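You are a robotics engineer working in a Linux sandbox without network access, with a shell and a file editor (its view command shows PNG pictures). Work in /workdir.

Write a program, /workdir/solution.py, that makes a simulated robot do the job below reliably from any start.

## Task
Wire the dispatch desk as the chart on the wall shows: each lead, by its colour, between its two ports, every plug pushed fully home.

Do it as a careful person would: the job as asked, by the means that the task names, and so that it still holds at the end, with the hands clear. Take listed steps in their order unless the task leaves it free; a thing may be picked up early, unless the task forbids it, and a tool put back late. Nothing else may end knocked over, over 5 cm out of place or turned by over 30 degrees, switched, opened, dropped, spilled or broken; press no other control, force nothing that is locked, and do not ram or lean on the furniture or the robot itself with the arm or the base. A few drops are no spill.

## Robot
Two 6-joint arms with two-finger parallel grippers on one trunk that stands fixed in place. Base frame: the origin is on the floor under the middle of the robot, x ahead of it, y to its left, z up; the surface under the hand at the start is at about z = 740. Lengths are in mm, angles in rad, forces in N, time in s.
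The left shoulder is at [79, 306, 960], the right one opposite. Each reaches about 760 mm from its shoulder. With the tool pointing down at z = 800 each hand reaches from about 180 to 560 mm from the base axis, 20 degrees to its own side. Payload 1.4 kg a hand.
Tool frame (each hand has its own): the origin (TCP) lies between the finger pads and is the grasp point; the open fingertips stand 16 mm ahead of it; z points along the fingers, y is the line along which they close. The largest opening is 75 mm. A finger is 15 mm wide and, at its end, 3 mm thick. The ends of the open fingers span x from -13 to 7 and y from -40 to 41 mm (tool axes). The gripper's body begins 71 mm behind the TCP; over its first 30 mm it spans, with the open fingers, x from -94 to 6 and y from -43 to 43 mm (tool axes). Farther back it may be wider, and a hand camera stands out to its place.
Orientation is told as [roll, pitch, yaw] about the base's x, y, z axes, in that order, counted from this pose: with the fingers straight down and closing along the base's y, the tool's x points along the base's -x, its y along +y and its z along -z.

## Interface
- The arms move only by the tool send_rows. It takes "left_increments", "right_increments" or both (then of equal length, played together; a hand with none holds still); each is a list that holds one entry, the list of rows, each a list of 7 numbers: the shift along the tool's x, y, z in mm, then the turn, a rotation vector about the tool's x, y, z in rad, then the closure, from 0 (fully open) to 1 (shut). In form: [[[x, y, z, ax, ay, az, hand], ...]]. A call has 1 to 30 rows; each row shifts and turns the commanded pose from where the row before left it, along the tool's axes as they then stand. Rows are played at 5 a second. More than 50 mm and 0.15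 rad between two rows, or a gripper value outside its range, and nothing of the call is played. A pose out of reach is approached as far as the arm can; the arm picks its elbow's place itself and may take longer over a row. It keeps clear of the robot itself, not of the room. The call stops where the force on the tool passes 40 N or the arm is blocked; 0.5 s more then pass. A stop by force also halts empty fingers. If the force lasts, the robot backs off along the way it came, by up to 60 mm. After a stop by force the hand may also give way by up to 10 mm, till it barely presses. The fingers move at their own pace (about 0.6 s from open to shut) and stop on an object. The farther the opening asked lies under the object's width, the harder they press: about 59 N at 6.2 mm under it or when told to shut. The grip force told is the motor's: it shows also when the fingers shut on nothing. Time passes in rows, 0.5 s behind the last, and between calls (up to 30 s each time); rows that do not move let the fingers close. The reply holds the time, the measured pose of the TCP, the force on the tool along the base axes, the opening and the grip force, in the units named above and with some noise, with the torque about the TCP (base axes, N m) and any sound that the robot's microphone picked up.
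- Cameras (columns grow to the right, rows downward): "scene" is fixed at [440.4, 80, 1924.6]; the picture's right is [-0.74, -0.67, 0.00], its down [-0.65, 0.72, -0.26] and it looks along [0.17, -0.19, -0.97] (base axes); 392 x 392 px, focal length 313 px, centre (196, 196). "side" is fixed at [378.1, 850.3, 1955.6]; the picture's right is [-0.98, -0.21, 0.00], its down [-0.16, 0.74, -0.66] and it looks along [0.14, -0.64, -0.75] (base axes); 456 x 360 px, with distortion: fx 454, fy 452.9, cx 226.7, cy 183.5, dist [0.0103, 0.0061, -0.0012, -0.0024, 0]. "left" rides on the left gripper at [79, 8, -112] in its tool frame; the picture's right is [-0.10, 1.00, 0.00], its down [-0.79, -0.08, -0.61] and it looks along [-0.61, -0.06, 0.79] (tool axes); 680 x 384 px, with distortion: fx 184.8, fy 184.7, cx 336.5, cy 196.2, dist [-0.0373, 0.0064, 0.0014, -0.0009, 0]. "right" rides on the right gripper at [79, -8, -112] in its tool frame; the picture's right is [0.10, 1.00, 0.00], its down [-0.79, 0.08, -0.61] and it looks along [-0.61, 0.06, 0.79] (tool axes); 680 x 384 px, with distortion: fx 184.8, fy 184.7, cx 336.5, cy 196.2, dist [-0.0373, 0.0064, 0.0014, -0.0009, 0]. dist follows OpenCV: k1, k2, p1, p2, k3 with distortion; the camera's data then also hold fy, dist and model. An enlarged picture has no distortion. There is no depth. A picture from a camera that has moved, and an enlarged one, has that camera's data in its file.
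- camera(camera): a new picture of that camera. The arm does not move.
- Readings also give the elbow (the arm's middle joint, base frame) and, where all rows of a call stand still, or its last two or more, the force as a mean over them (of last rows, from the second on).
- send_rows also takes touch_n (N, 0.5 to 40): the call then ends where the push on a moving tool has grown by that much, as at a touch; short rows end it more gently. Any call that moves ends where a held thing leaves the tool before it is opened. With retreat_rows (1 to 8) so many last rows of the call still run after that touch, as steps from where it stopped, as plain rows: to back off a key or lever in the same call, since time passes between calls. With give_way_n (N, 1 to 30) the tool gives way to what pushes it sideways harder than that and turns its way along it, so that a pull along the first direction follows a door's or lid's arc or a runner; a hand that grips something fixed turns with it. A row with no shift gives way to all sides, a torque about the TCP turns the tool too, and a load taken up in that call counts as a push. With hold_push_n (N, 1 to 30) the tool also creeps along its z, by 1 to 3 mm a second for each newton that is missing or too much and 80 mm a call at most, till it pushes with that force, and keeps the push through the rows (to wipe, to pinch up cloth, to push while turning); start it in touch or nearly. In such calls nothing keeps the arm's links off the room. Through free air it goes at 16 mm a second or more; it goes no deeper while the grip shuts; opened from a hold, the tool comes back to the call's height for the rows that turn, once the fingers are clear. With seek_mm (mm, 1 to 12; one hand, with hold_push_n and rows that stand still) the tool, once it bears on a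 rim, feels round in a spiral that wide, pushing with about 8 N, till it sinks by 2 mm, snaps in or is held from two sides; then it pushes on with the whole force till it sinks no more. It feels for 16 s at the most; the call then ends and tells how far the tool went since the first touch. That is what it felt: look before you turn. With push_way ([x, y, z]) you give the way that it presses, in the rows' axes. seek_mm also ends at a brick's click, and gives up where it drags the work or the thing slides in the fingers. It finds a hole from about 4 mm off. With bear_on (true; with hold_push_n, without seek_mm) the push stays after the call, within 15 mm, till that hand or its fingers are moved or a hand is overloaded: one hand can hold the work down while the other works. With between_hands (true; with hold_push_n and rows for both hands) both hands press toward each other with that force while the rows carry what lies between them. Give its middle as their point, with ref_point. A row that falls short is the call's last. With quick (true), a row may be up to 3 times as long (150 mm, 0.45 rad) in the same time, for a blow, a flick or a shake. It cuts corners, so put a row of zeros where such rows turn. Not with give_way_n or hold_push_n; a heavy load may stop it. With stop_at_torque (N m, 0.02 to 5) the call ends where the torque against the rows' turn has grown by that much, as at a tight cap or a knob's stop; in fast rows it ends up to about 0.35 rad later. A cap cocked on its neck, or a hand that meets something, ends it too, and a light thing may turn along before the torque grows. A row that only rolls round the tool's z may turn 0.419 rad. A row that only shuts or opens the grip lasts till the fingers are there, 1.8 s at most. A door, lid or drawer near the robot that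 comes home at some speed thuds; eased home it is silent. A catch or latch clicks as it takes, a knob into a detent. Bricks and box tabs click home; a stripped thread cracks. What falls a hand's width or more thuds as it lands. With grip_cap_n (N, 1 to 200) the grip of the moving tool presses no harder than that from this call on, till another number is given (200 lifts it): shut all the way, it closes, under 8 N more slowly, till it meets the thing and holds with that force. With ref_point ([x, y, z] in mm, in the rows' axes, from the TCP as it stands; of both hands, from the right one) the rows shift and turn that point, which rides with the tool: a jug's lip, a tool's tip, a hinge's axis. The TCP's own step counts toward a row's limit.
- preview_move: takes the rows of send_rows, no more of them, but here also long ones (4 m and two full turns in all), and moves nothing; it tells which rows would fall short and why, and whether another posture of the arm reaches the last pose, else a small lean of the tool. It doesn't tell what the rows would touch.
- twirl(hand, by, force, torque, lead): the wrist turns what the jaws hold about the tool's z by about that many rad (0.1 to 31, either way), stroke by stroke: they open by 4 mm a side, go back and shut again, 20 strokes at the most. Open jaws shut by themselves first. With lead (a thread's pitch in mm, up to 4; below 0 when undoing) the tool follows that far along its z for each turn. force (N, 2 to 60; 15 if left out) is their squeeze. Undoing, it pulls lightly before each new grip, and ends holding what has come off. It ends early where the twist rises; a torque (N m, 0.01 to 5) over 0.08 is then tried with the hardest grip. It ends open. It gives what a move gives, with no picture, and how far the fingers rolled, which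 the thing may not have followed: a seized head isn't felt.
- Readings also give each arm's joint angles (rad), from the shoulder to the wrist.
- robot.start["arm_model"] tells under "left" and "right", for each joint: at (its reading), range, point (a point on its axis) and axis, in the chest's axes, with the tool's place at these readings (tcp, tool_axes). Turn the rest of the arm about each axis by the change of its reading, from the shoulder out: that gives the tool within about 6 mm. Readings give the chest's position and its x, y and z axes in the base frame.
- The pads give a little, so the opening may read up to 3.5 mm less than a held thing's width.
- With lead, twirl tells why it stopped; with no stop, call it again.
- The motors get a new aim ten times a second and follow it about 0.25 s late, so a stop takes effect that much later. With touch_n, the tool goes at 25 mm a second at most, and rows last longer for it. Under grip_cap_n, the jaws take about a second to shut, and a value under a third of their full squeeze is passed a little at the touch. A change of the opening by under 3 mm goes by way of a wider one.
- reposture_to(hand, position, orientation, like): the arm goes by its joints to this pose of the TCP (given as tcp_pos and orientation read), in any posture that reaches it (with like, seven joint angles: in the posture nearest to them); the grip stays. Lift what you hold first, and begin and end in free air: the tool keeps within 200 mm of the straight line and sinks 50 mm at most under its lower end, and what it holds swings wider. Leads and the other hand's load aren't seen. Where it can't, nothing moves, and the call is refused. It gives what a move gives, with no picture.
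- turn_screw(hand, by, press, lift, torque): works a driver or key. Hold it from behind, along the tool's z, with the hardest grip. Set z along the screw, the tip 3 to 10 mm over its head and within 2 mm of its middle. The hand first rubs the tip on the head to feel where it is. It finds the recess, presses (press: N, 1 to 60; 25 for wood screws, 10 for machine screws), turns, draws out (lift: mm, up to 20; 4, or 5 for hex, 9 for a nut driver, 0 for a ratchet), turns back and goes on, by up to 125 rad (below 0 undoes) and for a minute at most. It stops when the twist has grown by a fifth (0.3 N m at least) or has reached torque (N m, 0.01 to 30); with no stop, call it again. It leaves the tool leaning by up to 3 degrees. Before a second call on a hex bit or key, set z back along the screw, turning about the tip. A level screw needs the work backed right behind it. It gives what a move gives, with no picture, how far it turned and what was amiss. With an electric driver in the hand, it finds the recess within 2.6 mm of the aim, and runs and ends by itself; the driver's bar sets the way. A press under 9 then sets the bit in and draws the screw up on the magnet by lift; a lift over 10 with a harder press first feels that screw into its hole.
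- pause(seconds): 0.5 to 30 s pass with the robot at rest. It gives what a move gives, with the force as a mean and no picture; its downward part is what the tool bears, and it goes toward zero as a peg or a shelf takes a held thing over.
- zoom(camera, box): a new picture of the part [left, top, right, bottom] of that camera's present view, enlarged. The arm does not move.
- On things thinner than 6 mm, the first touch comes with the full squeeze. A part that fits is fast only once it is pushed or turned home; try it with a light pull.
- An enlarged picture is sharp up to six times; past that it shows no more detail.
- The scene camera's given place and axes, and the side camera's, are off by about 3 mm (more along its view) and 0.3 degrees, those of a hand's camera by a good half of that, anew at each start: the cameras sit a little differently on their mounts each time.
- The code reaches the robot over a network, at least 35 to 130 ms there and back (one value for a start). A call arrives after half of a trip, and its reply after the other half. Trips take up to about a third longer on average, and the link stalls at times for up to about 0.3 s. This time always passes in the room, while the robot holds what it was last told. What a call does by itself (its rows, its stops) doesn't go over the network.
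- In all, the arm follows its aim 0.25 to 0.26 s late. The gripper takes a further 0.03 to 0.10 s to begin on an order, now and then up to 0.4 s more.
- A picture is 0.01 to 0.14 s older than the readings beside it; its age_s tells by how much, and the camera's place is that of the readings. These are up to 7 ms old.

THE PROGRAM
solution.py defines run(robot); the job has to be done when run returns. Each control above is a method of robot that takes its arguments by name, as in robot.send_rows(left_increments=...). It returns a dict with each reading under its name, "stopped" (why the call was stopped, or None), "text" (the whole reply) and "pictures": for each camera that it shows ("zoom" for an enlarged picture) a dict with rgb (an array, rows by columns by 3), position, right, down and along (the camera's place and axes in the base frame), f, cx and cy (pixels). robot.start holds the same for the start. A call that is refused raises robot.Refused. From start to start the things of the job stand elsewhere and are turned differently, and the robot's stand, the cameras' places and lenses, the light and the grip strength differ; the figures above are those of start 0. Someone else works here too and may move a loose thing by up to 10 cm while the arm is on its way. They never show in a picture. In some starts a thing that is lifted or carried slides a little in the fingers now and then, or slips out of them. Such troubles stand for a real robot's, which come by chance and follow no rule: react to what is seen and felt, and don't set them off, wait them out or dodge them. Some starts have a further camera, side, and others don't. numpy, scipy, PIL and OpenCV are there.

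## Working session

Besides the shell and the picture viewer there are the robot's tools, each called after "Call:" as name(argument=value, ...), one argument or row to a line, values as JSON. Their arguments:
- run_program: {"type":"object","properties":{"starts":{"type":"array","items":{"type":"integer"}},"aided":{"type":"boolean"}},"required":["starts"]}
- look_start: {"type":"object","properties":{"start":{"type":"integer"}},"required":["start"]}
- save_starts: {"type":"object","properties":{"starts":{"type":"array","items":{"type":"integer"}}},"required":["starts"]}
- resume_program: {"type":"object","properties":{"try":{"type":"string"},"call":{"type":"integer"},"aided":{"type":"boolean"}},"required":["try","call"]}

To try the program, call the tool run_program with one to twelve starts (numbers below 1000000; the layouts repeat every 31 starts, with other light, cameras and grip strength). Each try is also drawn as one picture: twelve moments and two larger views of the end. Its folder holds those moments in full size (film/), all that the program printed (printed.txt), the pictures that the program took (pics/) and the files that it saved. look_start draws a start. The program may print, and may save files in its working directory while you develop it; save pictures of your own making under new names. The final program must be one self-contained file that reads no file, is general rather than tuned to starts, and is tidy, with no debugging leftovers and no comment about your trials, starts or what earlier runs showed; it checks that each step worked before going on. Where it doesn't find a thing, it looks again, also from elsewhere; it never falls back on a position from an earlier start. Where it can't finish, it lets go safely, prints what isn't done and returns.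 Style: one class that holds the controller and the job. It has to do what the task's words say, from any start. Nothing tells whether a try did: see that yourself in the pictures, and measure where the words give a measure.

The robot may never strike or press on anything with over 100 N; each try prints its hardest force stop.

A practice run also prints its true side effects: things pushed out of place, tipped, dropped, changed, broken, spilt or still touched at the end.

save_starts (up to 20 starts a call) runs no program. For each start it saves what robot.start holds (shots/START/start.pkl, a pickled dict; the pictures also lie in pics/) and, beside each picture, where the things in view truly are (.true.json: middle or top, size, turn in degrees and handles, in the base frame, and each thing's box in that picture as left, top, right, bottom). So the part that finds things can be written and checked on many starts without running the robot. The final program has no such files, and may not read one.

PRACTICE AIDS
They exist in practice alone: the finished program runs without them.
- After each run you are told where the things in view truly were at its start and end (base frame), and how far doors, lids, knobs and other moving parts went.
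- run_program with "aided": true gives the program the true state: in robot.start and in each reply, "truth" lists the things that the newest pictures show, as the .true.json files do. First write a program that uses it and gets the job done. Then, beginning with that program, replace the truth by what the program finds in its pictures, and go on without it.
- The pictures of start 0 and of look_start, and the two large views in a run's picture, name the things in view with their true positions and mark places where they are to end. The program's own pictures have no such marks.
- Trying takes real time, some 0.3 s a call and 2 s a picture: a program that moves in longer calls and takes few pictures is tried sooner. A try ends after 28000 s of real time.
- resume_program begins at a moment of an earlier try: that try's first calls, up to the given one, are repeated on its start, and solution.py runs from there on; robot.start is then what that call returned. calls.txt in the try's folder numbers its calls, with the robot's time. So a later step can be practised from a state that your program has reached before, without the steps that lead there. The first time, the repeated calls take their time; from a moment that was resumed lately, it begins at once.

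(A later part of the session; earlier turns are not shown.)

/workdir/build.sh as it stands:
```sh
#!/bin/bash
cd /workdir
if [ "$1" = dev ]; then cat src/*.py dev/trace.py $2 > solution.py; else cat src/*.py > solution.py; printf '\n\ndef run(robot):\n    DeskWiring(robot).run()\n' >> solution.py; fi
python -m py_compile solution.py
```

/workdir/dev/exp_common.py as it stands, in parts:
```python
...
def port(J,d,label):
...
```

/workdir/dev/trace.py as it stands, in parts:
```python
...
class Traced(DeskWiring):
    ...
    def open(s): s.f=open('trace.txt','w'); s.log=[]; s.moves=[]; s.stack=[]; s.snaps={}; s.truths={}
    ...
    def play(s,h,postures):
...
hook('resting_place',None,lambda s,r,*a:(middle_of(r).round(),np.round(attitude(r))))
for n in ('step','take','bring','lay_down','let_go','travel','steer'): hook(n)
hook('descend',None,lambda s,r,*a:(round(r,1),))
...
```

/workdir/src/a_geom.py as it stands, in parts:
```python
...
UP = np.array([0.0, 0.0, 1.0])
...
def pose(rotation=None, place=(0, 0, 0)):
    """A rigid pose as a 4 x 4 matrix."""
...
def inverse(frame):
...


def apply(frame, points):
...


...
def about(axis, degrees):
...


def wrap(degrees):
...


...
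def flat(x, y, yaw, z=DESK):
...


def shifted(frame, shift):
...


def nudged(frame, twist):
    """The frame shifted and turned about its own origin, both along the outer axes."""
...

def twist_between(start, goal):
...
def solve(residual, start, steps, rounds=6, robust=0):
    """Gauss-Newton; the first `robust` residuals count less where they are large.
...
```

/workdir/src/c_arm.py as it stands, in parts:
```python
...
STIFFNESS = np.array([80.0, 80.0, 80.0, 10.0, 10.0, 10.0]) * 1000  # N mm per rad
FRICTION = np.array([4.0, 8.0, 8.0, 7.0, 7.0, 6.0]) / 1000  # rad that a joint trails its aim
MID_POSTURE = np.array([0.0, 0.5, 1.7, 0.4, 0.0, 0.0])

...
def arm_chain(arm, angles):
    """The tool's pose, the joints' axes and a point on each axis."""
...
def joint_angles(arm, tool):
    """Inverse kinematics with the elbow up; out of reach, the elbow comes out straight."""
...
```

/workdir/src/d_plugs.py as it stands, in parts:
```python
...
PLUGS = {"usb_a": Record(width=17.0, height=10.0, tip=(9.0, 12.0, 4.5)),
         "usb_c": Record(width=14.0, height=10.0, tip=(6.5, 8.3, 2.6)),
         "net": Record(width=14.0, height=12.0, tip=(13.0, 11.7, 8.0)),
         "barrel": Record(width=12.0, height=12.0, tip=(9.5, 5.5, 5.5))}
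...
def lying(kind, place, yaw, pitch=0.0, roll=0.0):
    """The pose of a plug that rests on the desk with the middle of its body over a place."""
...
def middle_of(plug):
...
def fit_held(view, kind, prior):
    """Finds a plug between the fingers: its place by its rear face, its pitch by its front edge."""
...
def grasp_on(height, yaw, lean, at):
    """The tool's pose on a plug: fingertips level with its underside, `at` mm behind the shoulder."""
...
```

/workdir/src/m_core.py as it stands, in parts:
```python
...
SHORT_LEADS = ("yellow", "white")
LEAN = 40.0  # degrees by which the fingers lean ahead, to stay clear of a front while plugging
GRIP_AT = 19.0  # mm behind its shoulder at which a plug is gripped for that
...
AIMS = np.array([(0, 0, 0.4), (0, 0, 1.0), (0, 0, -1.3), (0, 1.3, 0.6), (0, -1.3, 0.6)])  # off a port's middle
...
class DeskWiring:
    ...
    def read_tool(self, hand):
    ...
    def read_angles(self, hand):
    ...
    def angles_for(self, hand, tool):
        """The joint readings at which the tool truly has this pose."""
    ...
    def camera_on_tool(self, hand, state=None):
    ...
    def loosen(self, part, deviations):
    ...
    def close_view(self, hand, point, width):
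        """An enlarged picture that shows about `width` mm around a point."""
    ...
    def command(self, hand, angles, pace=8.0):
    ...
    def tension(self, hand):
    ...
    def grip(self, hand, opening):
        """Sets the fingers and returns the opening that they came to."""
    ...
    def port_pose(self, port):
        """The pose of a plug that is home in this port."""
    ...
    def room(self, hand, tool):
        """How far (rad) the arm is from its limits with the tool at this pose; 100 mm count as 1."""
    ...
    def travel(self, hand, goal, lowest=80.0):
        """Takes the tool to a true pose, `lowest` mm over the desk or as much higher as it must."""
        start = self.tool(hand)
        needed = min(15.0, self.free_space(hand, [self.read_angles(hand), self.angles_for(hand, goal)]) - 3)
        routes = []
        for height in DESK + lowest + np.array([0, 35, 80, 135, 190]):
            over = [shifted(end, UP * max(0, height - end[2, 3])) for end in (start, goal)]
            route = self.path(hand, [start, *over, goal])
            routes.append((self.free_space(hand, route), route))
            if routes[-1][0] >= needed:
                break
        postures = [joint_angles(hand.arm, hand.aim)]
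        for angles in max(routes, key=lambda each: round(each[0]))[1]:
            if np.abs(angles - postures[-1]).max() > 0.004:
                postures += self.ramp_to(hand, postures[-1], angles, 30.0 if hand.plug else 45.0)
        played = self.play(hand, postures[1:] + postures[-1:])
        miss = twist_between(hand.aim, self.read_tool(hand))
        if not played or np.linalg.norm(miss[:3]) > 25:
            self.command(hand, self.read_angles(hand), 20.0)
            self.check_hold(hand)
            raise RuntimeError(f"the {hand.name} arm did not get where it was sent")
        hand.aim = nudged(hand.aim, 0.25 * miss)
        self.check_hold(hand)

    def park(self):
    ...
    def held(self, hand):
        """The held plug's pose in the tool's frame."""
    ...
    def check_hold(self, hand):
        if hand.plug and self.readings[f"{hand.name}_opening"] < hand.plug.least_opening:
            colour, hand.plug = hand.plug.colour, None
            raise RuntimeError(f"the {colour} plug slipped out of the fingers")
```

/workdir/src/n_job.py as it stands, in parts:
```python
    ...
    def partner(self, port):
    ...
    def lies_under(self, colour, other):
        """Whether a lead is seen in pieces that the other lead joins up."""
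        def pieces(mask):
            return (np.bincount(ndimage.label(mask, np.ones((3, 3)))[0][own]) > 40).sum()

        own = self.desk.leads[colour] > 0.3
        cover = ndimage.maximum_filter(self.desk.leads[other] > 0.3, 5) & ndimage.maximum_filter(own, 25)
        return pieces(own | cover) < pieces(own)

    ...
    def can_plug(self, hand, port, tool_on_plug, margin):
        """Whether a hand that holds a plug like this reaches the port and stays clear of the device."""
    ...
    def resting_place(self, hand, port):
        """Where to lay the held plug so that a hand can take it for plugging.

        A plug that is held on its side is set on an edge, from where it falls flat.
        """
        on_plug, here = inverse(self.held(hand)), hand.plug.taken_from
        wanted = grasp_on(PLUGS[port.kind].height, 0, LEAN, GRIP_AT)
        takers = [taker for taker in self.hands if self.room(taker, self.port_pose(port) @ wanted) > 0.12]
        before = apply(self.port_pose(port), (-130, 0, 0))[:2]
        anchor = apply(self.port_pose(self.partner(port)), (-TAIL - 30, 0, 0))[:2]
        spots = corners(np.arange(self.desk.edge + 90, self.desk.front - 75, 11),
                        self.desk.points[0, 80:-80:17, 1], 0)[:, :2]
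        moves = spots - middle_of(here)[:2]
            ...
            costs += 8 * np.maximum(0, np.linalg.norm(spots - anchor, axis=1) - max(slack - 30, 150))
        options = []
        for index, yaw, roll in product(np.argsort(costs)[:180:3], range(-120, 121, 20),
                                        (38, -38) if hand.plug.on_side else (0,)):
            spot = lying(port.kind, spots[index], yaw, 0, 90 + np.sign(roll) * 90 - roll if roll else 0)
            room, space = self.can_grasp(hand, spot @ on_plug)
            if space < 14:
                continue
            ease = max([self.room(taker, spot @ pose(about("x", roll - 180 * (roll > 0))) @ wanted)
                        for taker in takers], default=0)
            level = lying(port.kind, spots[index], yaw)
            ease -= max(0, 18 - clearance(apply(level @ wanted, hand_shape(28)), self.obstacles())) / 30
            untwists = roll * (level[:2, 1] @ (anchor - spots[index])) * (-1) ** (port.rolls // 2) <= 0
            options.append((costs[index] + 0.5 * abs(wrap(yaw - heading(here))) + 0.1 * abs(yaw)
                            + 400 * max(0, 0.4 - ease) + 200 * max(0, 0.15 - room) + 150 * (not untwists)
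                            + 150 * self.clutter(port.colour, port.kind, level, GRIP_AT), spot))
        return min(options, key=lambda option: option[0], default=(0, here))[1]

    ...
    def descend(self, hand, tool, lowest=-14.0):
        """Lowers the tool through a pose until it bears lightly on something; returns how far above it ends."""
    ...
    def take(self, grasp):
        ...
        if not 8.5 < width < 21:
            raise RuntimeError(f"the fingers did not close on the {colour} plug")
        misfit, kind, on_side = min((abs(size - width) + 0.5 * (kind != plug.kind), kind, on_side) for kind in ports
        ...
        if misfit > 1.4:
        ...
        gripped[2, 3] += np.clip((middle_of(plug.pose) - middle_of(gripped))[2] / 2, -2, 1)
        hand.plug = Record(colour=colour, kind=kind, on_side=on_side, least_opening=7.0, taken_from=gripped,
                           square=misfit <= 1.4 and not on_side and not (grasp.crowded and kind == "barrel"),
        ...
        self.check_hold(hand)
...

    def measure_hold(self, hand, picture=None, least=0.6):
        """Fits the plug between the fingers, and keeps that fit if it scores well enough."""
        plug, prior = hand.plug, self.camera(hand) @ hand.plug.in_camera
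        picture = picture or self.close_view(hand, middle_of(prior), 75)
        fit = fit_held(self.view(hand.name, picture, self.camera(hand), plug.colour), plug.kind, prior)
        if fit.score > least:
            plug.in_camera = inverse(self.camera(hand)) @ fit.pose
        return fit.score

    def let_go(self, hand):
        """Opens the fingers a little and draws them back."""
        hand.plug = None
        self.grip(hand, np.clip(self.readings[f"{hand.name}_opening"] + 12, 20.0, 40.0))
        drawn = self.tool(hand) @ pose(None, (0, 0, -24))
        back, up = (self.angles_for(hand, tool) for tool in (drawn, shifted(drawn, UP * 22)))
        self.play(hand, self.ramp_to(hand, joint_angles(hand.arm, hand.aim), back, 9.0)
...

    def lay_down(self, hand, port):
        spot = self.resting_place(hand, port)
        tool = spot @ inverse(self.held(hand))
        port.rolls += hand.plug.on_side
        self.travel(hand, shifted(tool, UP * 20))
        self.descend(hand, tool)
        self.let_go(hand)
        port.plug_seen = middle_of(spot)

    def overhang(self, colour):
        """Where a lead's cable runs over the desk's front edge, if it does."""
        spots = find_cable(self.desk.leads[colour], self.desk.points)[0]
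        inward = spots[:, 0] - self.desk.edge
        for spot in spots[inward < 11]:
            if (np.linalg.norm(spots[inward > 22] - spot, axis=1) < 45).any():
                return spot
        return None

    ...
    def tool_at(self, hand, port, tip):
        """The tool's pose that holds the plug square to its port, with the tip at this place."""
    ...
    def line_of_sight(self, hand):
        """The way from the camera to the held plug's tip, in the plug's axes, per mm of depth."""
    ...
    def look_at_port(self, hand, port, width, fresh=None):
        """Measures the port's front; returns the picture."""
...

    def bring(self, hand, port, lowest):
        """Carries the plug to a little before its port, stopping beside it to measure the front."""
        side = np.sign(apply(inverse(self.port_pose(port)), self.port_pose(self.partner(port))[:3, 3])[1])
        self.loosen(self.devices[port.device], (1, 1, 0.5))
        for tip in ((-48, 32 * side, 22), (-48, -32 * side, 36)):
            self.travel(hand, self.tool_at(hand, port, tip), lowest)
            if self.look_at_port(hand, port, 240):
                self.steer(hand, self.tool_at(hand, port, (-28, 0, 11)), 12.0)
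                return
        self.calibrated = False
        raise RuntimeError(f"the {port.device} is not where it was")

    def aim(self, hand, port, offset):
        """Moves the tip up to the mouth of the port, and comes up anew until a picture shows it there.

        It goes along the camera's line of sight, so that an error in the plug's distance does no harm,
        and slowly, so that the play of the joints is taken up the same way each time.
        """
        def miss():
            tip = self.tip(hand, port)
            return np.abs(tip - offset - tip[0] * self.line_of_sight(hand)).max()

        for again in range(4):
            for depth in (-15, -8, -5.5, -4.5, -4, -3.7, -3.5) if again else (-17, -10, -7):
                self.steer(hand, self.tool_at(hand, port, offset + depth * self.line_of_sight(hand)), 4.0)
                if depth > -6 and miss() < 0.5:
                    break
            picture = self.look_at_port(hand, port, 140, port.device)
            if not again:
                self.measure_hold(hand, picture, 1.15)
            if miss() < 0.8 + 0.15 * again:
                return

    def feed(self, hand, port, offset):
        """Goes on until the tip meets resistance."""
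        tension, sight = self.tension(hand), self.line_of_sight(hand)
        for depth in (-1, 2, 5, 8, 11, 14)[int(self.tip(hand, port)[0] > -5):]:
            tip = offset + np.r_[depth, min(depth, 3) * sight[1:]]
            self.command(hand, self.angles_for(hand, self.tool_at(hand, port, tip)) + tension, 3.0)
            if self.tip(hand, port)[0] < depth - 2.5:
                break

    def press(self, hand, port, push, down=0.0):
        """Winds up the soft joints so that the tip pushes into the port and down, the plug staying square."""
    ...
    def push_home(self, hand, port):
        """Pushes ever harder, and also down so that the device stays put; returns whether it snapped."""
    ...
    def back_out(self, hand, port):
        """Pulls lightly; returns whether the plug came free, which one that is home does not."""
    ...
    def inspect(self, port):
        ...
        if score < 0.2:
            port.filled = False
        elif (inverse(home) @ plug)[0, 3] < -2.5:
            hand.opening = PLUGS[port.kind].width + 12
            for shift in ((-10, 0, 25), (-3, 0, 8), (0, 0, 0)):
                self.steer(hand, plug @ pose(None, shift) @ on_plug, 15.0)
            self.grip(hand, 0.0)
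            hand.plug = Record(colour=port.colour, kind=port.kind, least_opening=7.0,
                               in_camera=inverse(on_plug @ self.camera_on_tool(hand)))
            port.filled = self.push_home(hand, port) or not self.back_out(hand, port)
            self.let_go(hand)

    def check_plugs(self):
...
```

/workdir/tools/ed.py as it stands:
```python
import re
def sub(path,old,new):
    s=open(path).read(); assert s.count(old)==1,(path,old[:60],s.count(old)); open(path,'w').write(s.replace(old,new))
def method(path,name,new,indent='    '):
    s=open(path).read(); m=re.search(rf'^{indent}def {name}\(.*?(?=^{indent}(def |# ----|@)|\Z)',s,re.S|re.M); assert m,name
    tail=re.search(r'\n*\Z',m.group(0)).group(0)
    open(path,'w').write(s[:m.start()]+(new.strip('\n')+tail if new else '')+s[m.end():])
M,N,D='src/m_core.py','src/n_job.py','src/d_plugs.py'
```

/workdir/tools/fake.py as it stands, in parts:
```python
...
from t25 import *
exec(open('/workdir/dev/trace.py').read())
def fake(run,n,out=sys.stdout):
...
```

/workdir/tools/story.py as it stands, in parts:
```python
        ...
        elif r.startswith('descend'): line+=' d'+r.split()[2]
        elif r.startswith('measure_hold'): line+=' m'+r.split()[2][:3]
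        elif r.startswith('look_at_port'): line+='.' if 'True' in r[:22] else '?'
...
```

View /workdir/view/a.png

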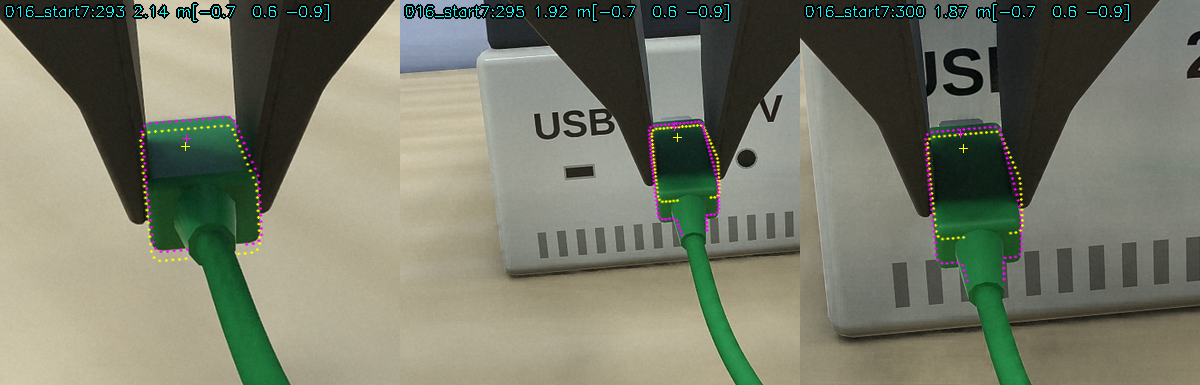

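```bash
cd /workdir && cat > /tmp/e1.py <<'E'
exec(open('tools/ed.py').read())
sub('src/c_arm.py','''FRICTION = np.array([4.0, 8.0, 8.0, 7.0, 7.0, 6.0]) / 1000  # rad that a joint trails its aim
''','')
sub(N,'ndimage.maximum_filter(own, 25)','ndimage.maximum_filter(own, 71)')
method(N,'measure_hold','''
    def measure_hold(self, hand, picture=None, least=0.6):
        """Fits the plug between the fingers, anew if it has slid, and keeps a fit that scores well enough."""
        plug, camera = hand.plug, self.camera(hand)
        picture = picture or self.close_view(hand, middle_of(camera @ plug.in_camera), 75)
        view = self.view(hand.name, picture, camera, plug.colour)
        for _ in range(3):
            prior = camera @ plug.in_camera
            fit = fit_held(view, plug.kind, prior)
            if fit.score > least:
                plug.in_camera = inverse(camera) @ fit.pose
            if np.linalg.norm(twist_between(prior, camera @ plug.in_camera)[3:]) < 0.07:
                break
        return fit.score
''')
method(N,'bring','''
    def bring(self, hand, port, lowest):
        """Carries the plug to a place beside its port, from where the front is measured."""
        side = np.sign(apply(inverse(self.port_pose(port)), self.port_pose(self.partner(port))[:3, 3])[1])
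        self.loosen(self.devices[port.device], (1, 1, 0.5))
        for tip in ((-48, 32 * side, 22), (-48, -32 * side, 36)):
            self.travel(hand, self.tool_at(hand, port, tip), lowest)
            if self.look_at_port(hand, port, 240):
                return
        self.calibrated = False
        raise RuntimeError(f"the {port.device} is not where it was")

    def off_course(self, hand, port, offset):
        """How far the tip is from the camera's line of sight to a point of the port's mouth."""
        tip = self.tip(hand, port)
        return tip - offset - tip[0] * self.line_of_sight(hand)

    def advance(self, hand, port, step, correction=(0, 0, 0)):
        """Moves the aim on by a step in the port's axes; the three big joints alone add a correction."""
        tool, way = self.tool(hand), self.port_pose(port)[:3, :3]
        change = self.angles_for(hand, shifted(tool, way @ step)) - self.angles_for(hand, tool)
        _, axes, points = arm_chain(hand.arm, joint_angles(hand.arm, tool))
        change[:3] += np.linalg.solve(np.cross(axes, tool[:3, 3] - points)[:3].T, way @ correction)
        self.ease(hand, joint_angles(hand.arm, hand.aim) + change, 4.0)
''')
method(N,'aim','''
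    def aim(self, hand, port, offset):
        """Moves the tip up to the mouth of the port, and comes up anew until pictures show it on course.

        It goes along the camera's line of sight, so that an error in the plug's distance does no harm,
        and in even steps, so that the play and the friction of the joints stay taken up the same way.
        """
        def miss():
            return np.abs(self.off_course(hand, port, offset)).max()

        def glide(depth):
            for _ in range(6):
                if self.tip(hand, port)[0] < depth - 1.4:
                    self.advance(hand, port, 2.8 * self.line_of_sight(hand), -0.6 * self.off_course(hand, port, offset))

        for again in range(4):
            for depth, pace in ((-29, 12.0), (-21, 4.0), (-15, 4.0)):
                self.steer(hand, self.tool_at(hand, port, offset + depth * self.line_of_sight(hand)), pace)
            glide(-9.5)
            self.measure_hold(hand, self.look_at_port(hand, port, 140, port.device), 1.15)
            if not self.can_plug(hand, port, inverse(self.held(hand)), -3.0):
                raise RuntimeError(f"the {port.colour} plug has slid in the fingers")
            askew = np.linalg.norm(twist_between(self.tool(hand), self.tool_at(hand, port, offset))[3:])
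            if again == 3 or (miss() < 2.8 and askew < 0.06):
                unsure = miss() > 1.2
                glide(-3.5)
                if unsure:
                    self.look_at_port(hand, port, 140, port.device)
                if miss() < 1.1 + 0.2 * again:
                    return
''')
method(N,'feed','''
    def feed(self, hand, port, offset):
        """Goes on until the tip meets resistance."""
        correction = -0.6 * self.off_course(hand, port, offset)
        for depth in np.arange(self.tip(hand, port)[0], 12, 3):
            self.advance(hand, port, 3 * self.line_of_sight(hand) * (1, depth < 1.5, depth < 1.5), correction)
            correction = np.zeros(3)
            if self.tip(hand, port)[0] < depth + 0.5:
                break
''')
method(N,'plug_in','''
    def grip_in_port(self, hand, port, plug, shifts):
        """Grips a plug that hangs in its port, the tool coming by way of these shifts."""
        on_plug = grasp_on(PLUGS[port.kind].height, 0, LEAN, GRIP_AT)
        hand.plug = None
        self.grip(hand, PLUGS[port.kind].width + 12)
        for shift in shifts:
            self.steer(hand, plug @ pose(None, shift) @ on_plug, 15.0)
        self.grip(hand, 0.0)
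        hand.plug = Record(colour=port.colour, kind=port.kind, on_side=False, crowded=False, taken_from=plug,
                           in_camera=inverse(on_plug @ self.camera_on_tool(hand)))
        self.check_hold(hand)

    def seat(self, hand, port):
        """Pushes the plug home and lets go, or else draws it out; one that jams is gripped anew, squarely."""
        for again in (False, True):
            if again:
                self.grip_in_port(hand, port, self.port_pose(port) @ pose(None, (-4, 0, 0)), [(0, 0, 0)] * 2)
            if self.push_home(hand, port):
                break
            if self.back_out(hand, port):
                return
        port.filled, port.plug_seen, self.failures = True, None, 0
        self.let_go(hand)

    def plug_in(self, hand, port):
        for again in range(3):
            if again:
                self.measure_hold(hand, None, 0.9)
            offset = AIMS[port.misses % len(AIMS)]
            self.bring(hand, port, 0 if again else 75 if self.partner(port).filled or port.colour in SHORT_LEADS else 110)
            self.aim(hand, port, offset)
            self.feed(hand, port, offset)
            self.seat(hand, port)
            if port.filled:
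                return
            port.misses += 1
            self.failures += 1
        raise RuntimeError(f"the {port.colour} plug did not go into the {port.device}")
''')
sub(N,'''            hand.opening = PLUGS[port.kind].width + 12
            for shift in ((-10, 0, 25), (-3, 0, 8), (0, 0, 0)):
                self.steer(hand, plug @ pose(None, shift) @ on_plug, 15.0)
            self.grip(hand, 0.0)
            hand.plug = Record(colour=port.colour, kind=port.kind, least_opening=7.0,
                               in_camera=inverse(on_plug @ self.camera_on_tool(hand)))
            port.filled = self.push_home(hand, port) or not self.back_out(hand, port)
            self.let_go(hand)
''','''            port.filled = False
            self.grip_in_port(hand, port, plug, ((-10, 0, 25), (-3, 0, 8), (0, 0, 0)))
            self.seat(hand, port)
            if hand.plug:
                self.lay_down(hand, port)
''')
sub(N,'on_side=on_side, least_opening=7.0, taken_from=gripped,','on_side=on_side, crowded=grasp.crowded, taken_from=gripped,')
sub(M,'< hand.plug.least_opening:','< 7.0:')
method(M,'steer','''
    def ease(self, hand, angles, pace):
        """A short move that has to go through, with the plug staying in the fingers."""
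        played = self.command(hand, angles, pace)
        self.check_hold(hand)
        if not played:
            raise RuntimeError(f"the {hand.name} arm was stopped")

    def steer(self, hand, goal, pace=8.0):
        """A short step to a true pose, keeping the tension that carries the joints' friction."""
        self.ease(hand, self.angles_for(hand, goal) + self.tension(hand), pace)
''')
sub(M,'''        played = self.play(hand, postures[1:] + postures[-1:])
        miss = twist_between(hand.aim, self.read_tool(hand))
        if not played or np.linalg.norm(miss[:3]) > 25:
            self.command(hand, self.read_angles(hand), 20.0)
            self.check_hold(hand)
            raise RuntimeError(f"the {hand.name} arm did not get where it was sent")
        hand.aim = nudged(hand.aim, 0.25 * miss)
        self.check_hold(hand)
''','''        self.follow(hand, postures[1:] + postures[-1:])

    def follow(self, hand, postures):
        """Plays postures and checks that the arm came along; stepwise where a cable may have been caught."""
        wary = hand.plug and hand.plug.crowded
        for part in np.array_split(postures, len(postures) if wary else 1):
            played = self.play(hand, part)
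            miss = twist_between(hand.aim, self.read_tool(hand))
            if not played or np.linalg.norm(miss[:3]) > (16 if wary else 25):
                self.command(hand, self.read_angles(hand), 20.0)
                self.check_hold(hand)
                raise RuntimeError(f"the {hand.name} arm did not get where it was sent")
            self.check_hold(hand)
        hand.aim = nudged(hand.aim, 0.25 * miss)
''')
method(N,'lay_down','''
    def lay_down(self, hand, port):
        """Lays the held plug in a good place, or as far on the way there as it gets."""
        spot = self.resting_place(hand, port)
        tool = spot @ inverse(self.held(hand))
        port.rolls += hand.plug.on_side
        port.plug_seen = middle_of(spot)
        try:
            self.travel(hand, shifted(tool, UP * 20))
        except RuntimeError:
            tool = shifted(self.tool(hand), UP * (tool - self.tool(hand))[2, 3])
            raise
        finally:
            if hand.plug:
                self.descend(hand, tool)
                self.let_go(hand)
''')
sub(N,'''            ease = max([self.room(taker, spot @ pose(about("x", roll - 180 * (roll > 0))) @ wanted)
                        for taker in takers], default=0)
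            level = lying(port.kind, spots[index], yaw)
''','''            level = lying(port.kind, spots[index], yaw)
            trailing = np.degrees(np.arctan2(*(spots[index] - apply(here, (-125, 0, 0))[:2])[::-1]))
            sprung = lying(port.kind, spots[index], yaw + np.clip(0.7 * wrap(trailing - yaw), -27, 27))
            ease = np.mean([min(0.4, max([self.room(taker, plug @ wanted) for taker in takers], default=0))
                            for plug in (level, sprung)])
''')
sub(N,'''        A plug that is held on its side is set on an edge, from where it falls flat.
''','''        Its cable may turn it back some way. One that is held on its side is set on an edge, to fall flat.
''')
sub(N,"400 * max(0, 0.4 - ease)","400 * (0.4 - ease)")
sub('dev/trace.py','CAP=900','CAP=1300')
sub('dev/trace.py',"for n in ('step',","for n in ('advance','grip_in_port','seat','step',")
E
python /tmp/e1.py && ./build.sh dev && cat tools/fake.py tools/story.py
```

```text
# dry run of survey + planning on logged scene pictures: fake.py run n
from t25 import *
exec(open('/workdir/dev/trace.py').read())
def fake(run,n,out=sys.stdout):
    log,moves,st=load(run); es=[e for e in log if n<=e['n']<n+3]; it=iter(es)
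    class R:
        start=st; Refused=Exception
        def zoom(s,camera,box): return {'text':'','pictures':{'zoom':pic(next(it))}}
    os.chdir('/tmp'); J=Traced(R()); os.chdir('/workdir'); J.f=out; e=es[0]
    J.state[:len(e['state'])]=e['state']; J.registered=len(J.state)==len(e['state']); J.readings=e['readings']; J.known=set(DEVICES); J.sought=set()
    for p,f in zip(J.ports,e['filled']): p.filled=f
    for h in J.hands: h.parked=True
    J.survey(); return J,e
def mapview(J):
    d=J.desk; top=np.zeros(d.points.shape,np.float32)
    for t in d.tiles: v=J.view('scene',t.picture,t.camera,'black'); top[:,t.own]=seen_at(v,v.balanced,d.points[:,t.own])
    im=np.uint8(np.clip(top*200,0,255)); im[d.free^ndimage.binary_erosion(d.free)]=(255,0,255)
    im[d.leads['white']>0.5]=(0,255,255); return im
if __name__=='__main__':
    ims=[]
    for a in sys.argv[1:]:
        run,n=a.split(':'); J,e=fake(run,int(n)); print('next',J.next_lead(),[J.shows_plug(p) for p in J.ports if p.filled]); ims.append(label(mapview(J),a))
        for c in CHART:
            if J.open_ports(c):
                pairs=J.assign(c,DeskWiring.search_from_above(J,c)); t=time.time(); g=DeskWiring.next_grasp(J,pairs)
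                print(c,brief([p[1] for p in pairs]),g and _h(J,g)[1:4],round(time.time()-t,1))
    sheet(ims,2,'view/a.png',0.65)
# one line per step
import sys,re
for run in sys.argv[1:]:
    print(run); line=''
    for l in open(f'runs/{run}/trace.txt'):
        m=re.match(r'\[(\d+) (\d+)\]\s*(.*)',l)
        if not m: continue
        n,t,r=m.groups(); r=re.sub(r'\.0\b','',re.sub(r' +',' ',r))
        if r.startswith(('handle','tug ','inspect','find_devices')) and not r.startswith('inspect ->'):
            if line: print(line)
            r=re.sub(r"[\[\]\(\)',]|\.(?!\d)",'',r).replace('right','R').replace('left','L').replace('CROWDED','CR')
            line=f"{n}/{t} "+re.sub(' +',' ',r[7:] if r.startswith('handle') else r[:24])+':'
        elif r.startswith('look_at_lying'): w=r.split(); a=re.findall(r'\[([^\]]*)\]',r)[1].replace('.','').split(); line+=f" h{w[3][1:]}"+(f"(p{a[1]} r{a[2]})" if max(abs(int(a[1])),abs(int(a[2])))>12 else '')
        elif r.startswith('grip -> 0 '): line+=' w'+r.split()[3]
        elif r.startswith('descend'): line+=' d'+r.split()[2]
        elif r.startswith('measure_hold'): line+=' m'+r.split()[2][:3]
        elif r.startswith('look_at_port'): line+='.' if 'True' in r[:22] else '?'
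        elif r.startswith('look_at_fingers') and 'False' in r: line+=' f?'
        elif r.startswith('push_home'): line+=' OK' if 'True' in r else ' MISS'
        elif r.startswith('back_out -> False'): line+=' HELD'
        elif r.startswith('resting'): line+=' LAY'+re.sub(r'[\[\]\.]|cpu.*','',r[16:]).replace('  ',' ')
        elif r.startswith('search_by_hand'): line+=' BYHAND'
        elif r.startswith('SETBACK'): line+=' !!'+r[8:45]
        elif r.startswith('!') and 'snap' not in r: line+=' '+r[:60]
    print(line)
```

Call:
run_program(
  starts=[8,9,10,11],
  aided=true,
)

```text
start 8: the program ran to its end; ended at 758 s after 513 calls; force stops 0; side effects: none; picture: runs/018_start8/film.png
truly, at the start (base frame, mm): white lead middle [238.0, -115.0, 743.0]; white plug middle [243.0, 30.0, 745.0], turned -2.0 degrees; white plug middle [232.0, -259.0, 745.0], turned 178.0 degrees; red lead middle [285.0, -208.0, 743.0]; red plug middle [293.0, -33.0, 746.0], turned -2.0 degrees; red plug middle [279.0, -384.0, 746.0], turned 178.0 degrees; yellow lead middle [322.0, -62.0, 743.0]; yellow plug middle [327.0, 85.0, 746.0], turned -2.0 degrees; yellow plug middle [316.0, -210.0, 746.0], turned 178.0 degrees; black lead middle [386.0, -117.0, 744.0]; black plug middle [411.0, 67.0, 746.0], turned -6.0 degrees; black plug middle [371.0, -302.0, 746.0], turned -179.0 degrees; green lead middle [396.0, -98.0, 742.0]; green plug middle [363.0, 146.0, 745.0], turned 3.0 degrees; green plug middle [438.0, -344.0, 745.0], turned -171.0 degrees; brown order box left inner wall middle [345.0, -480.0, 741.0], turned to -0.0 degrees (shut 90.0, open 0.0)
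truly, at the end (base frame, mm): white lead middle [387.0, -265.0, 775.0]; white plug middle [455.0, -214.0, 781.0], turned -89.0 degrees; white plug middle [471.0, -321.0, 780.0], turned -94.0 degrees; red lead middle [361.0, 108.0, 764.0]; red plug middle [454.0, 144.0, 780.0], turned -86.0 degrees; red plug middle [456.0, 70.0, 780.0], turned -90.0 degrees; yellow lead middle [376.0, -51.0, 770.0]; yellow plug middle [457.0, -20.0, 780.0], turned -90.0 degrees; yellow plug middle [457.0, -85.0, 780.0], turned -90.0 degrees; black lead middle [363.0, -50.0, 761.0]; black plug middle [456.0, 25.0, 780.0], turned -89.0 degrees; black plug middle [456.0, -128.0, 780.0], turned -90.0 degrees; green lead middle [367.0, 14.0, 765.0]; green plug middle [448.0, 204.0, 780.0], turned -86.0 degrees; green plug middle [456.0, -171.0, 780.0], turned -90.0 degrees; brown order box left front ear middle [276.0, -543.0, 741.0], turned to -0.0 degrees (shut 90.0, open 0.0)
truly, parts that move: brown order box left inner wall turns from 90 (shut) to 0 (open) degrees: -0 at the start, -0 to -0 on the way, -0 at the end; brown order box left front ear turns from 90 (shut) to 0 (open) degrees: -0 at the start, -0 to -0 on the way, -0 at the end

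start 9: the program ran to its end; ended at 891 s after 597 calls; force stops 0; side effects: none; picture: runs/018_start9/film.png
truly, at the start (base frame, mm): white lead middle [244.0, 8.0, 743.0]; white plug middle [240.0, 154.0, 745.0], turned 1.0 degrees; white plug middle [247.0, -136.0, 745.0], turned -179.0 degrees; red lead middle [352.0, -159.0, 743.0]; red plug middle [412.0, 6.0, 746.0], turned -20.0 degrees; red plug middle [295.0, -326.0, 746.0], turned 162.0 degrees; yellow lead middle [347.0, -100.0, 745.0]; yellow plug middle [326.0, 45.0, 746.0], turned 1.0 degrees; yellow plug middle [391.0, -241.0, 748.0], turned -158.0 degrees; black lead middle [373.0, -99.0, 744.0]; black plug middle [364.0, 86.0, 746.0], turned 1.0 degrees; black plug middle [366.0, -282.0, 746.0], turned 168.0 degrees; green lead middle [428.0, -36.0, 742.0]; green plug middle [430.0, 213.0, 745.0], turned -1.0 degrees; green plug middle [426.0, -287.0, 745.0], turned 179.0 degrees; brown order box left inner wall middle [345.0, -430.0, 741.0], turned to -0.0 degrees (shut 90.0, open 0.0)
truly, at the end (base frame, mm): white lead middle [372.0, -209.0, 772.0]; white plug middle [455.0, -165.0, 780.0], turned -89.0 degrees; white plug middle [442.0, -266.0, 779.0], turned -90.0 degrees; red lead middle [402.0, 122.0, 767.0]; red plug middle [468.0, 200.0, 780.0], turned -91.0 degrees; red plug middle [455.0, 120.0, 781.0], turned -92.0 degrees; yellow lead middle [386.0, 18.0, 783.0]; yellow plug middle [457.0, 31.0, 780.0], turned -92.0 degrees; yellow plug middle [457.0, -36.0, 780.0], turned -90.0 degrees; black lead middle [385.0, 26.0, 780.0]; black plug middle [456.0, 75.0, 780.0], turned -89.0 degrees; black plug middle [456.0, -78.0, 780.0], turned -91.0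 degrees; green lead middle [383.0, 79.0, 775.0]; green plug middle [467.0, 259.0, 780.0], turned -90.0 degrees; green plug middle [455.0, -121.0, 780.0], turned -92.0 degrees; brown order box left front ear middle [276.0, -493.0, 741.0], turned to -0.0 degrees (shut 90.0, open 0.0)
truly, parts that move: brown order box left inner wall turns from 90 (shut) to 0 (open) degrees: -0 at the start, -0 to -0 on the way, -0 at the end; brown order box left front ear turns from 90 (shut) to 0 (open) degrees: -0 at the start, -0 to -0 on the way, -0 at the end

start 10: the program ran to its end; ended at 984 s after 689 calls; force stops 0; side effects: none; picture: runs/018_start10/film.png
truly, at the start (base frame, mm): white lead middle [240.0, -86.0, 743.0]; white plug middle [254.0, 59.0, 745.0], turned -6.0 degrees; white plug middle [226.0, -229.0, 745.0], turned 174.0 degrees; red lead middle [290.0, -215.0, 743.0]; red plug middle [291.0, -40.0, 746.0], turned 0.0 degrees; red plug middle [291.0, -391.0, 746.0], turned 180.0 degrees; yellow lead middle [326.0, -160.0, 743.0]; yellow plug middle [326.0, -13.0, 746.0], turned 0.0 degrees; yellow plug middle [326.0, -307.0, 746.0], turned 180.0 degrees; black lead middle [424.0, -174.0, 744.0]; black plug middle [410.0, 10.0, 746.0], turned 1.0 degrees; black plug middle [460.0, -356.0, 746.0], turned -165.0 degrees; green lead middle [442.0, -165.0, 742.0]; green plug middle [423.0, 80.0, 745.0], turned 4.0 degrees; green plug middle [407.0, -408.0, 745.0], turned 164.0 degrees; brown order box left inner wall middle [345.0, -480.0, 741.0], turned to -0.0 degrees (shut 90.0, open 0.0)
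truly, at the end (base frame, mm): white lead middle [382.0, -263.0, 771.0]; white plug middle [455.0, -215.0, 780.0], turned -87.0 degrees; white plug middle [463.0, -318.0, 780.0], turned -94.0 degrees; red lead middle [374.0, 120.0, 762.0]; red plug middle [475.0, 151.0, 780.0], turned -90.0 degrees; red plug middle [456.0, 70.0, 780.0], turned -90.0 degrees; yellow lead middle [376.0, -53.0, 776.0]; yellow plug middle [457.0, -20.0, 780.0], turned -90.0 degrees; yellow plug middle [458.0, -86.0, 780.0], turned -89.0 degrees; black lead middle [363.0, -51.0, 761.0]; black plug middle [455.0, 25.0, 780.0], turned -89.0 degrees; black plug middle [456.0, -128.0, 780.0], turned -90.0 degrees; green lead middle [388.0, 25.0, 755.0]; green plug middle [475.0, 211.0, 780.0], turned -90.0 degrees; green plug middle [455.0, -170.0, 779.0], turned -94.0 degrees; brown order box left front ear middle [276.0, -543.0, 741.0], turned to -0.0 degrees (shut 90.0, open 0.0)
truly, parts that move: brown order box left inner wall turns from 90 (shut) to 0 (open) degrees: -0 at the start, -0 to -0 on the way, -0 at the end; brown order box left front ear turns from 90 (shut) to 0 (open) degrees: -0 at the start, -0 to -0 on the way, -0 at the end
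Setback: the fingers did not close on the yellow plug.

start 11: the program ran to its end; ended at 1097 s after 725 calls; force stops 0; side effects: none; picture: runs/018_start11/film.png
truly, at the start (base frame, mm): white lead middle [259.0, 60.0, 744.0]; white plug middle [267.0, 205.0, 745.0], turned -1.0 degrees; white plug middle [238.0, -82.0, 745.0], turned 167.0 degrees; red lead middle [259.0, -46.0, 744.0]; red plug middle [279.0, 127.0, 746.0], turned -7.0 degrees; red plug middle [243.0, -221.0, 746.0], turned 173.0 degrees; yellow lead middle [327.0, -36.0, 743.0]; yellow plug middle [328.0, 112.0, 746.0], turned 0.0 degrees; yellow plug middle [327.0, -183.0, 746.0], turned 180.0 degrees; black lead middle [401.0, 21.0, 743.0]; black plug middle [386.0, 206.0, 746.0], turned 4.0 degrees; black plug middle [415.0, -164.0, 746.0], turned -176.0 degrees; green lead middle [430.0, -46.0, 742.0]; green plug middle [439.0, 203.0, 745.0], turned -2.0 degrees; green plug middle [421.0, -297.0, 745.0], turned 178.0 degrees; small computer middle [545.0, -50.0, 776.0], turned -90.0 degrees
truly, at the end (base frame, mm): white lead middle [382.0, -158.0, 772.0]; white plug middle [456.0, -114.0, 780.0], turned -89.0 degrees; white plug middle [461.0, -216.0, 780.0], turned -91.0 degrees; red lead middle [362.0, 197.0, 763.0]; red plug middle [452.0, 245.0, 780.0], turned -90.0 degrees; red plug middle [456.0, 170.0, 780.0], turned -90.0 degrees; yellow lead middle [376.0, 47.0, 770.0]; yellow plug middle [457.0, 80.0, 780.0], turned -91.0 degrees; yellow plug middle [457.0, 14.0, 780.0], turned -89.0 degrees; black lead middle [365.0, 56.0, 762.0]; black plug middle [456.0, 125.0, 779.0], turned -90.0 degrees; black plug middle [456.0, -28.0, 780.0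], turned -89.0 degrees; green lead middle [366.0, 113.0, 761.0]; green plug middle [450.0, 302.0, 780.0], turned -82.0 degrees; green plug middle [455.0, -71.0, 780.0], turned -91.0 degrees; brown order box left front ear middle [276.0, -443.0, 741.0], turned to -0.0 degrees (shut 90.0, open 0.0)
truly, parts that move: brown order box left front ear turns from 90 (shut) to 0 (open) degrees: -0 at the start, -0 to -0 on the way, -0 at the end; brown order box left inner wall turns from 90 (shut) to 0 (open) degrees: -0 at the start, -0 to -0 on the way, -0 at the end
Setback: the white plug has slid in the fingers.
```

```bash
cd /workdir && python tools/story.py 018_start{8,9,10,11}
```

```text
018_start8
27/89 find_devices -> 455.6 16:
30/89 black power R 40 0 19 0 10 0 403 62 84: h.86 d-2.8 w10.6 m1.4.. m1.2. m1.1 OK
76/151 black computer R 40 0 19 0 10 0 358 -279 -75: h.89 d0.4 w10.6 m1.5.. m0.5 OK
113/200 yellow power R 40 0 19 0 10 0 318 78 90: h.97 d-0.7 w13.2 m2.1.. m1.8 OK
151/253 yellow computer L 40 0 19 0 10 0 304 -232 -95: h.96 d-1.9 w13.2 m2.1.. m2 OK
190/308 green printer R 20 0 14 0 10 115 355 142 94: h.98 d-3.3 w12.9 LAY 386 81 745 20 0 0  d-4.9
218/356 green printer L 40 0 19 0 10 0 382 87 34: h.98 d-1.1 w12.9 m1.7.. m2.0. m2.1 OK
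263/414 green computer R 40 0 19 0 10 0 387 -232 -71: h.99 d-0.4 w15.8 m2.1.. m1.7. OK
302/464 red printer R 40 0 19 0 10 0 286 -38 88: h.98 d0.5 w10.6 m1.8.. m2.0. OK
340/516 red power L 40 0 19 0 10 0 276 -127 -100: h.95 d-0.6 w10.2 m2.. m1.8. m1.9. OK
386/577 white scale R 20 0 14 0 10 150 224 -266 -93: h.92 d-0.5 w12.9 LAY 309 -291 745 -60 0 0  d-1.3
410/621 white scale R 40 0 19 0 10 0 308 -288 -60: h.94 d0.2 w12.9 m1.4.. m1.8. m1.8. m1.7. m1.8. OK
465/694 white computer R 40 0 19 0 10 0 255 -147 123: h.89 d0.7 w15.8 m0.9.. m2.0.. m2.0 OK
018_start9
30/94 find_devices -> 474.9 23:
33/94 yellow power R 40 0 19 0 10 0 320 46 91: h.98 d-0.1 w13.2 m2.0.. m1.9. OK
74/152 yellow computer L 40 0 19 0 6 CR 51 384 -198 -69: f? h.98 d-2.6 d0.5 w13.2 m1.8.. m2.1. OK
133/224 black power R 40 0 19 0 10 0 360 92 93: h.85(p13 r-3) h.84 d-1.3 w10.3 m1.3.. m1.3. OK
174/283 black computer R 20 0 7 0 10 122 343 -220 -79: h.93 d-1.7 w10.5 LAY 376 -196 746 -80 0 0  d-1.3
199/325 black computer L 40 0 19 0 10 0 375 -195 -76: h.92 d-2 w10.3 m1.6.. m0.3 OK
238/380 green printer L 0 0 14 -14 10 157 425 217 89: h.94 d-3.1 w13.2 LAY 365 280 745 40 0 0  d-0.3
263/424 green printer L 40 0 19 0 10 0 369 285 54: h.99 d-0.6 w12.8 m2.1.. m2.1. OK
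302/475 green computer L 40 0 19 0 10 0 405 -165 -72: h.99 d-2.1 w16 m1.7.. m1.7. MISS m1.6.. m1.8 OK
363/555 red printer R 40 0 19 -14 10 225 406 10 69: h.88(p23 r-6) h.95 d-1.6 w10.5 LAY 387 9 746 0 0 0  d2.5
389/600 red printer L 40 0 23 0 6 51 404 20 10: h.98 d-0.6 w10.3 m1.5.. m1.7. m1.8.. m1.7 OK
445/670 red power L 40 0 19 0 10 0 358 -96 -89: h.82 h.81 d-0.7 w10.3 m1.9.. m1.9. m1.8 OK
497/739 white scale L 20 0 14 0 10 122 240 -135 -89: h.97 d1.3 w13 LAY 365 -127 745 -40 0 0  d-2.8
522/784 white scale R 40 0 19 0 10 0 364 -123 -44: h.99 d-0.5 w12.6 m1.3.. m1.3 OK
559/835 white computer R 40 0 19 0 10 0 246 -73 114: h.87 d0.6 w15.8 m1.2.. m1.7. OK
018_start10
28/92 find_devices -> 484.1 17:
31/92 yellow power R 40 0 19 0 10 0 318 -15 90: h.98 d-0.2 w13.6 m1.9.. m2.0. OK
70/144 yellow computer L 40 0 19 0 6 CR 90 297 -238 -89: h.94 d0.3 d7.8 w0 !!the fingers did not close on the yell
101/190 yellow computer L 46 0 19 0 10 55 302 -229 -97: h.97 d0.2 w13.3 m2.0.. m1.9.. m1.9. m1.9 OK
154/260 black power R 0 0 14 0 10 115 402 9 90: h.74 d-2.9 w10.9 LAY 363 20 746 80 0 0  d-1.8
182/306 black power R 40 0 19 0 10 0 364 19 82: h.73 d-1.1 w10.5 m1.3.. m1.4 OK
222/362 black computer R 40 0 19 0 10 0 410 -273 -63: h.94 d-1.5 w10.5 m1.0.. m0.5.. m0.4. OK
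269/419 green printer R 20 0 14 -14 10 157 415 80 94: h.93 d-1.9 w13.3 LAY 384 122 745 20 0 0  d2.2
293/464 green printer L 40 0 19 0 10 0 382 120 33: h.99 d-1.6 w12.9 m1.9.. m2.2 OK
331/513 green computer R 20 0 14 0 10 115 374 -215 -76: h d-1.5 w16 LAY 373 -184 745 -40 0 0  d-2.4
357/554 green computer R 40 0 19 0 10 0 373 -185 -53: h.99 d-1.1 w15.6 m2.2.. m1.6. MISS HELD w16 OK
414/621 red printer R 46 0 19 0 10 6 282 -41 90: h.97 d0.8 w10.5 m1.7.. m2.0. OK
453/674 red power L 40 0 19 0 10 0 283 -107 -103: h.97 d0.2 w10.5 m2.0.. m2.0 OK
489/725 white scale L 40 0 14 -14 10 167 216 -232 -96: h.96 d1.7 w12.9 LAY 307 -286 745 -60 0 0  d1.2
519/776 white scale R 40 0 19 0 10 0 306 -281 -63: h.99 d0.1 w12.9 m1.5.. m1.3.. m1.6. m1.1. MISS m0.5?.. m1.0. m1.0. MISS m1.2.. m1.9 OK
630/902 white computer R 40 0 19 0 10 24 231 -157 129: h.85 d0.8 w15.6 m1.6.. m1.6. m1.8. m1.5. m1.8. OK
018_start11
28/92 find_devices -> 471.3 27:
31/92 yellow power R 40 0 19 0 10 0 330 111 90: h.99 d-0.2 w13.1 m1.7.. m1.9. OK
70/149 yellow computer L 40 0 19 0 10 0 314 -130 -97: h.99 d-0.9 w13.1 m2.0.. m2.1. OK
109/207 green printer L 20 0 14 -14 10 242 443 205 87: h.93 d-2.1 w12.9 LAY 373 278 745 40 0 0  d1.5
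133/252 green printer L 40 0 19 0 10 0 367 281 56: h.98 d-0.9 w12.7 m2.0.. m2.1. OK
172/307 green computer R 20 0 23 0 6 CR 329 417 -123 -72: h.98 d-3.2 d-3.2 w16 m1.9.. m1.7. OK
230/379 black power R 46 0 19 0 10 6 391 228 93: h.86 d-2.3 w10.6 m1.1.. m0.6 OK
269/438 black computer L 40 0 19 0 10 0 400 -145 -78: h.93 d-2 w10.6 m1.4.. m0.5. m0.3. m0.3. OK
324/512 red printer R 20 0 14 0 10 115 282 128 83: h.99 d0.2 w10.6 LAY 361 108 746 40 0 0  d-1
349/556 red printer L 40 0 19 0 10 3 361 110 44: h.98 d-0.6 w10.6 m1.6.. m1.8 MISS HELD w10.6 MISS m1.7.. m2.0. m2.0 OK
437/660 red power L 20 0 7 0 6 137 291 -27 -96: h.8 d-0.3 w10.4 LAY 317 -11 746 -100 0 0  d-1.2
462/704 red power L 40 0 19 0 10 2 316 -5 -91: h.95 d-0.4 w10.6 m1.9.. m1.9 OK
499/758 white scale L 20 0 14 0 10 115 294 12 -107: h.95 d-0.2 w12.9 LAY 383 -130 745 -20 0 0  d-2.2
525/806 white scale R 40 0 19 0 10 0 377 -122 -59: h.98 d-1.3 w12.7 m1.8.. m1.5. OK
565/861 white computer R 40 0 19 0 10 24 305 -3 107: h.89(p16 r1) h.88(p17 r2) d-0.7 w16 m1.6 LAY 317 -28 745 100 0 0  d0.2
593/908 white computer R 46 0 19 0 10 54 305 -20 94: h.83(p15 r-1) h.86 d-0.4 w15.8 m1.2.. m2.0. m2.1 MISS m2.2.. m2.2.. m2.1. m2.1. m2.1 !!the white plug has slid in the finger LAY 317 -45 745 100 0 0  d15.1
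678/1031 white computer R 40 0 19 0 10 0 315 -49 76: h.88(p17 r1) h.87 d-0.5 w15.8 m1.4.. m2.0. m2.1. OK
```

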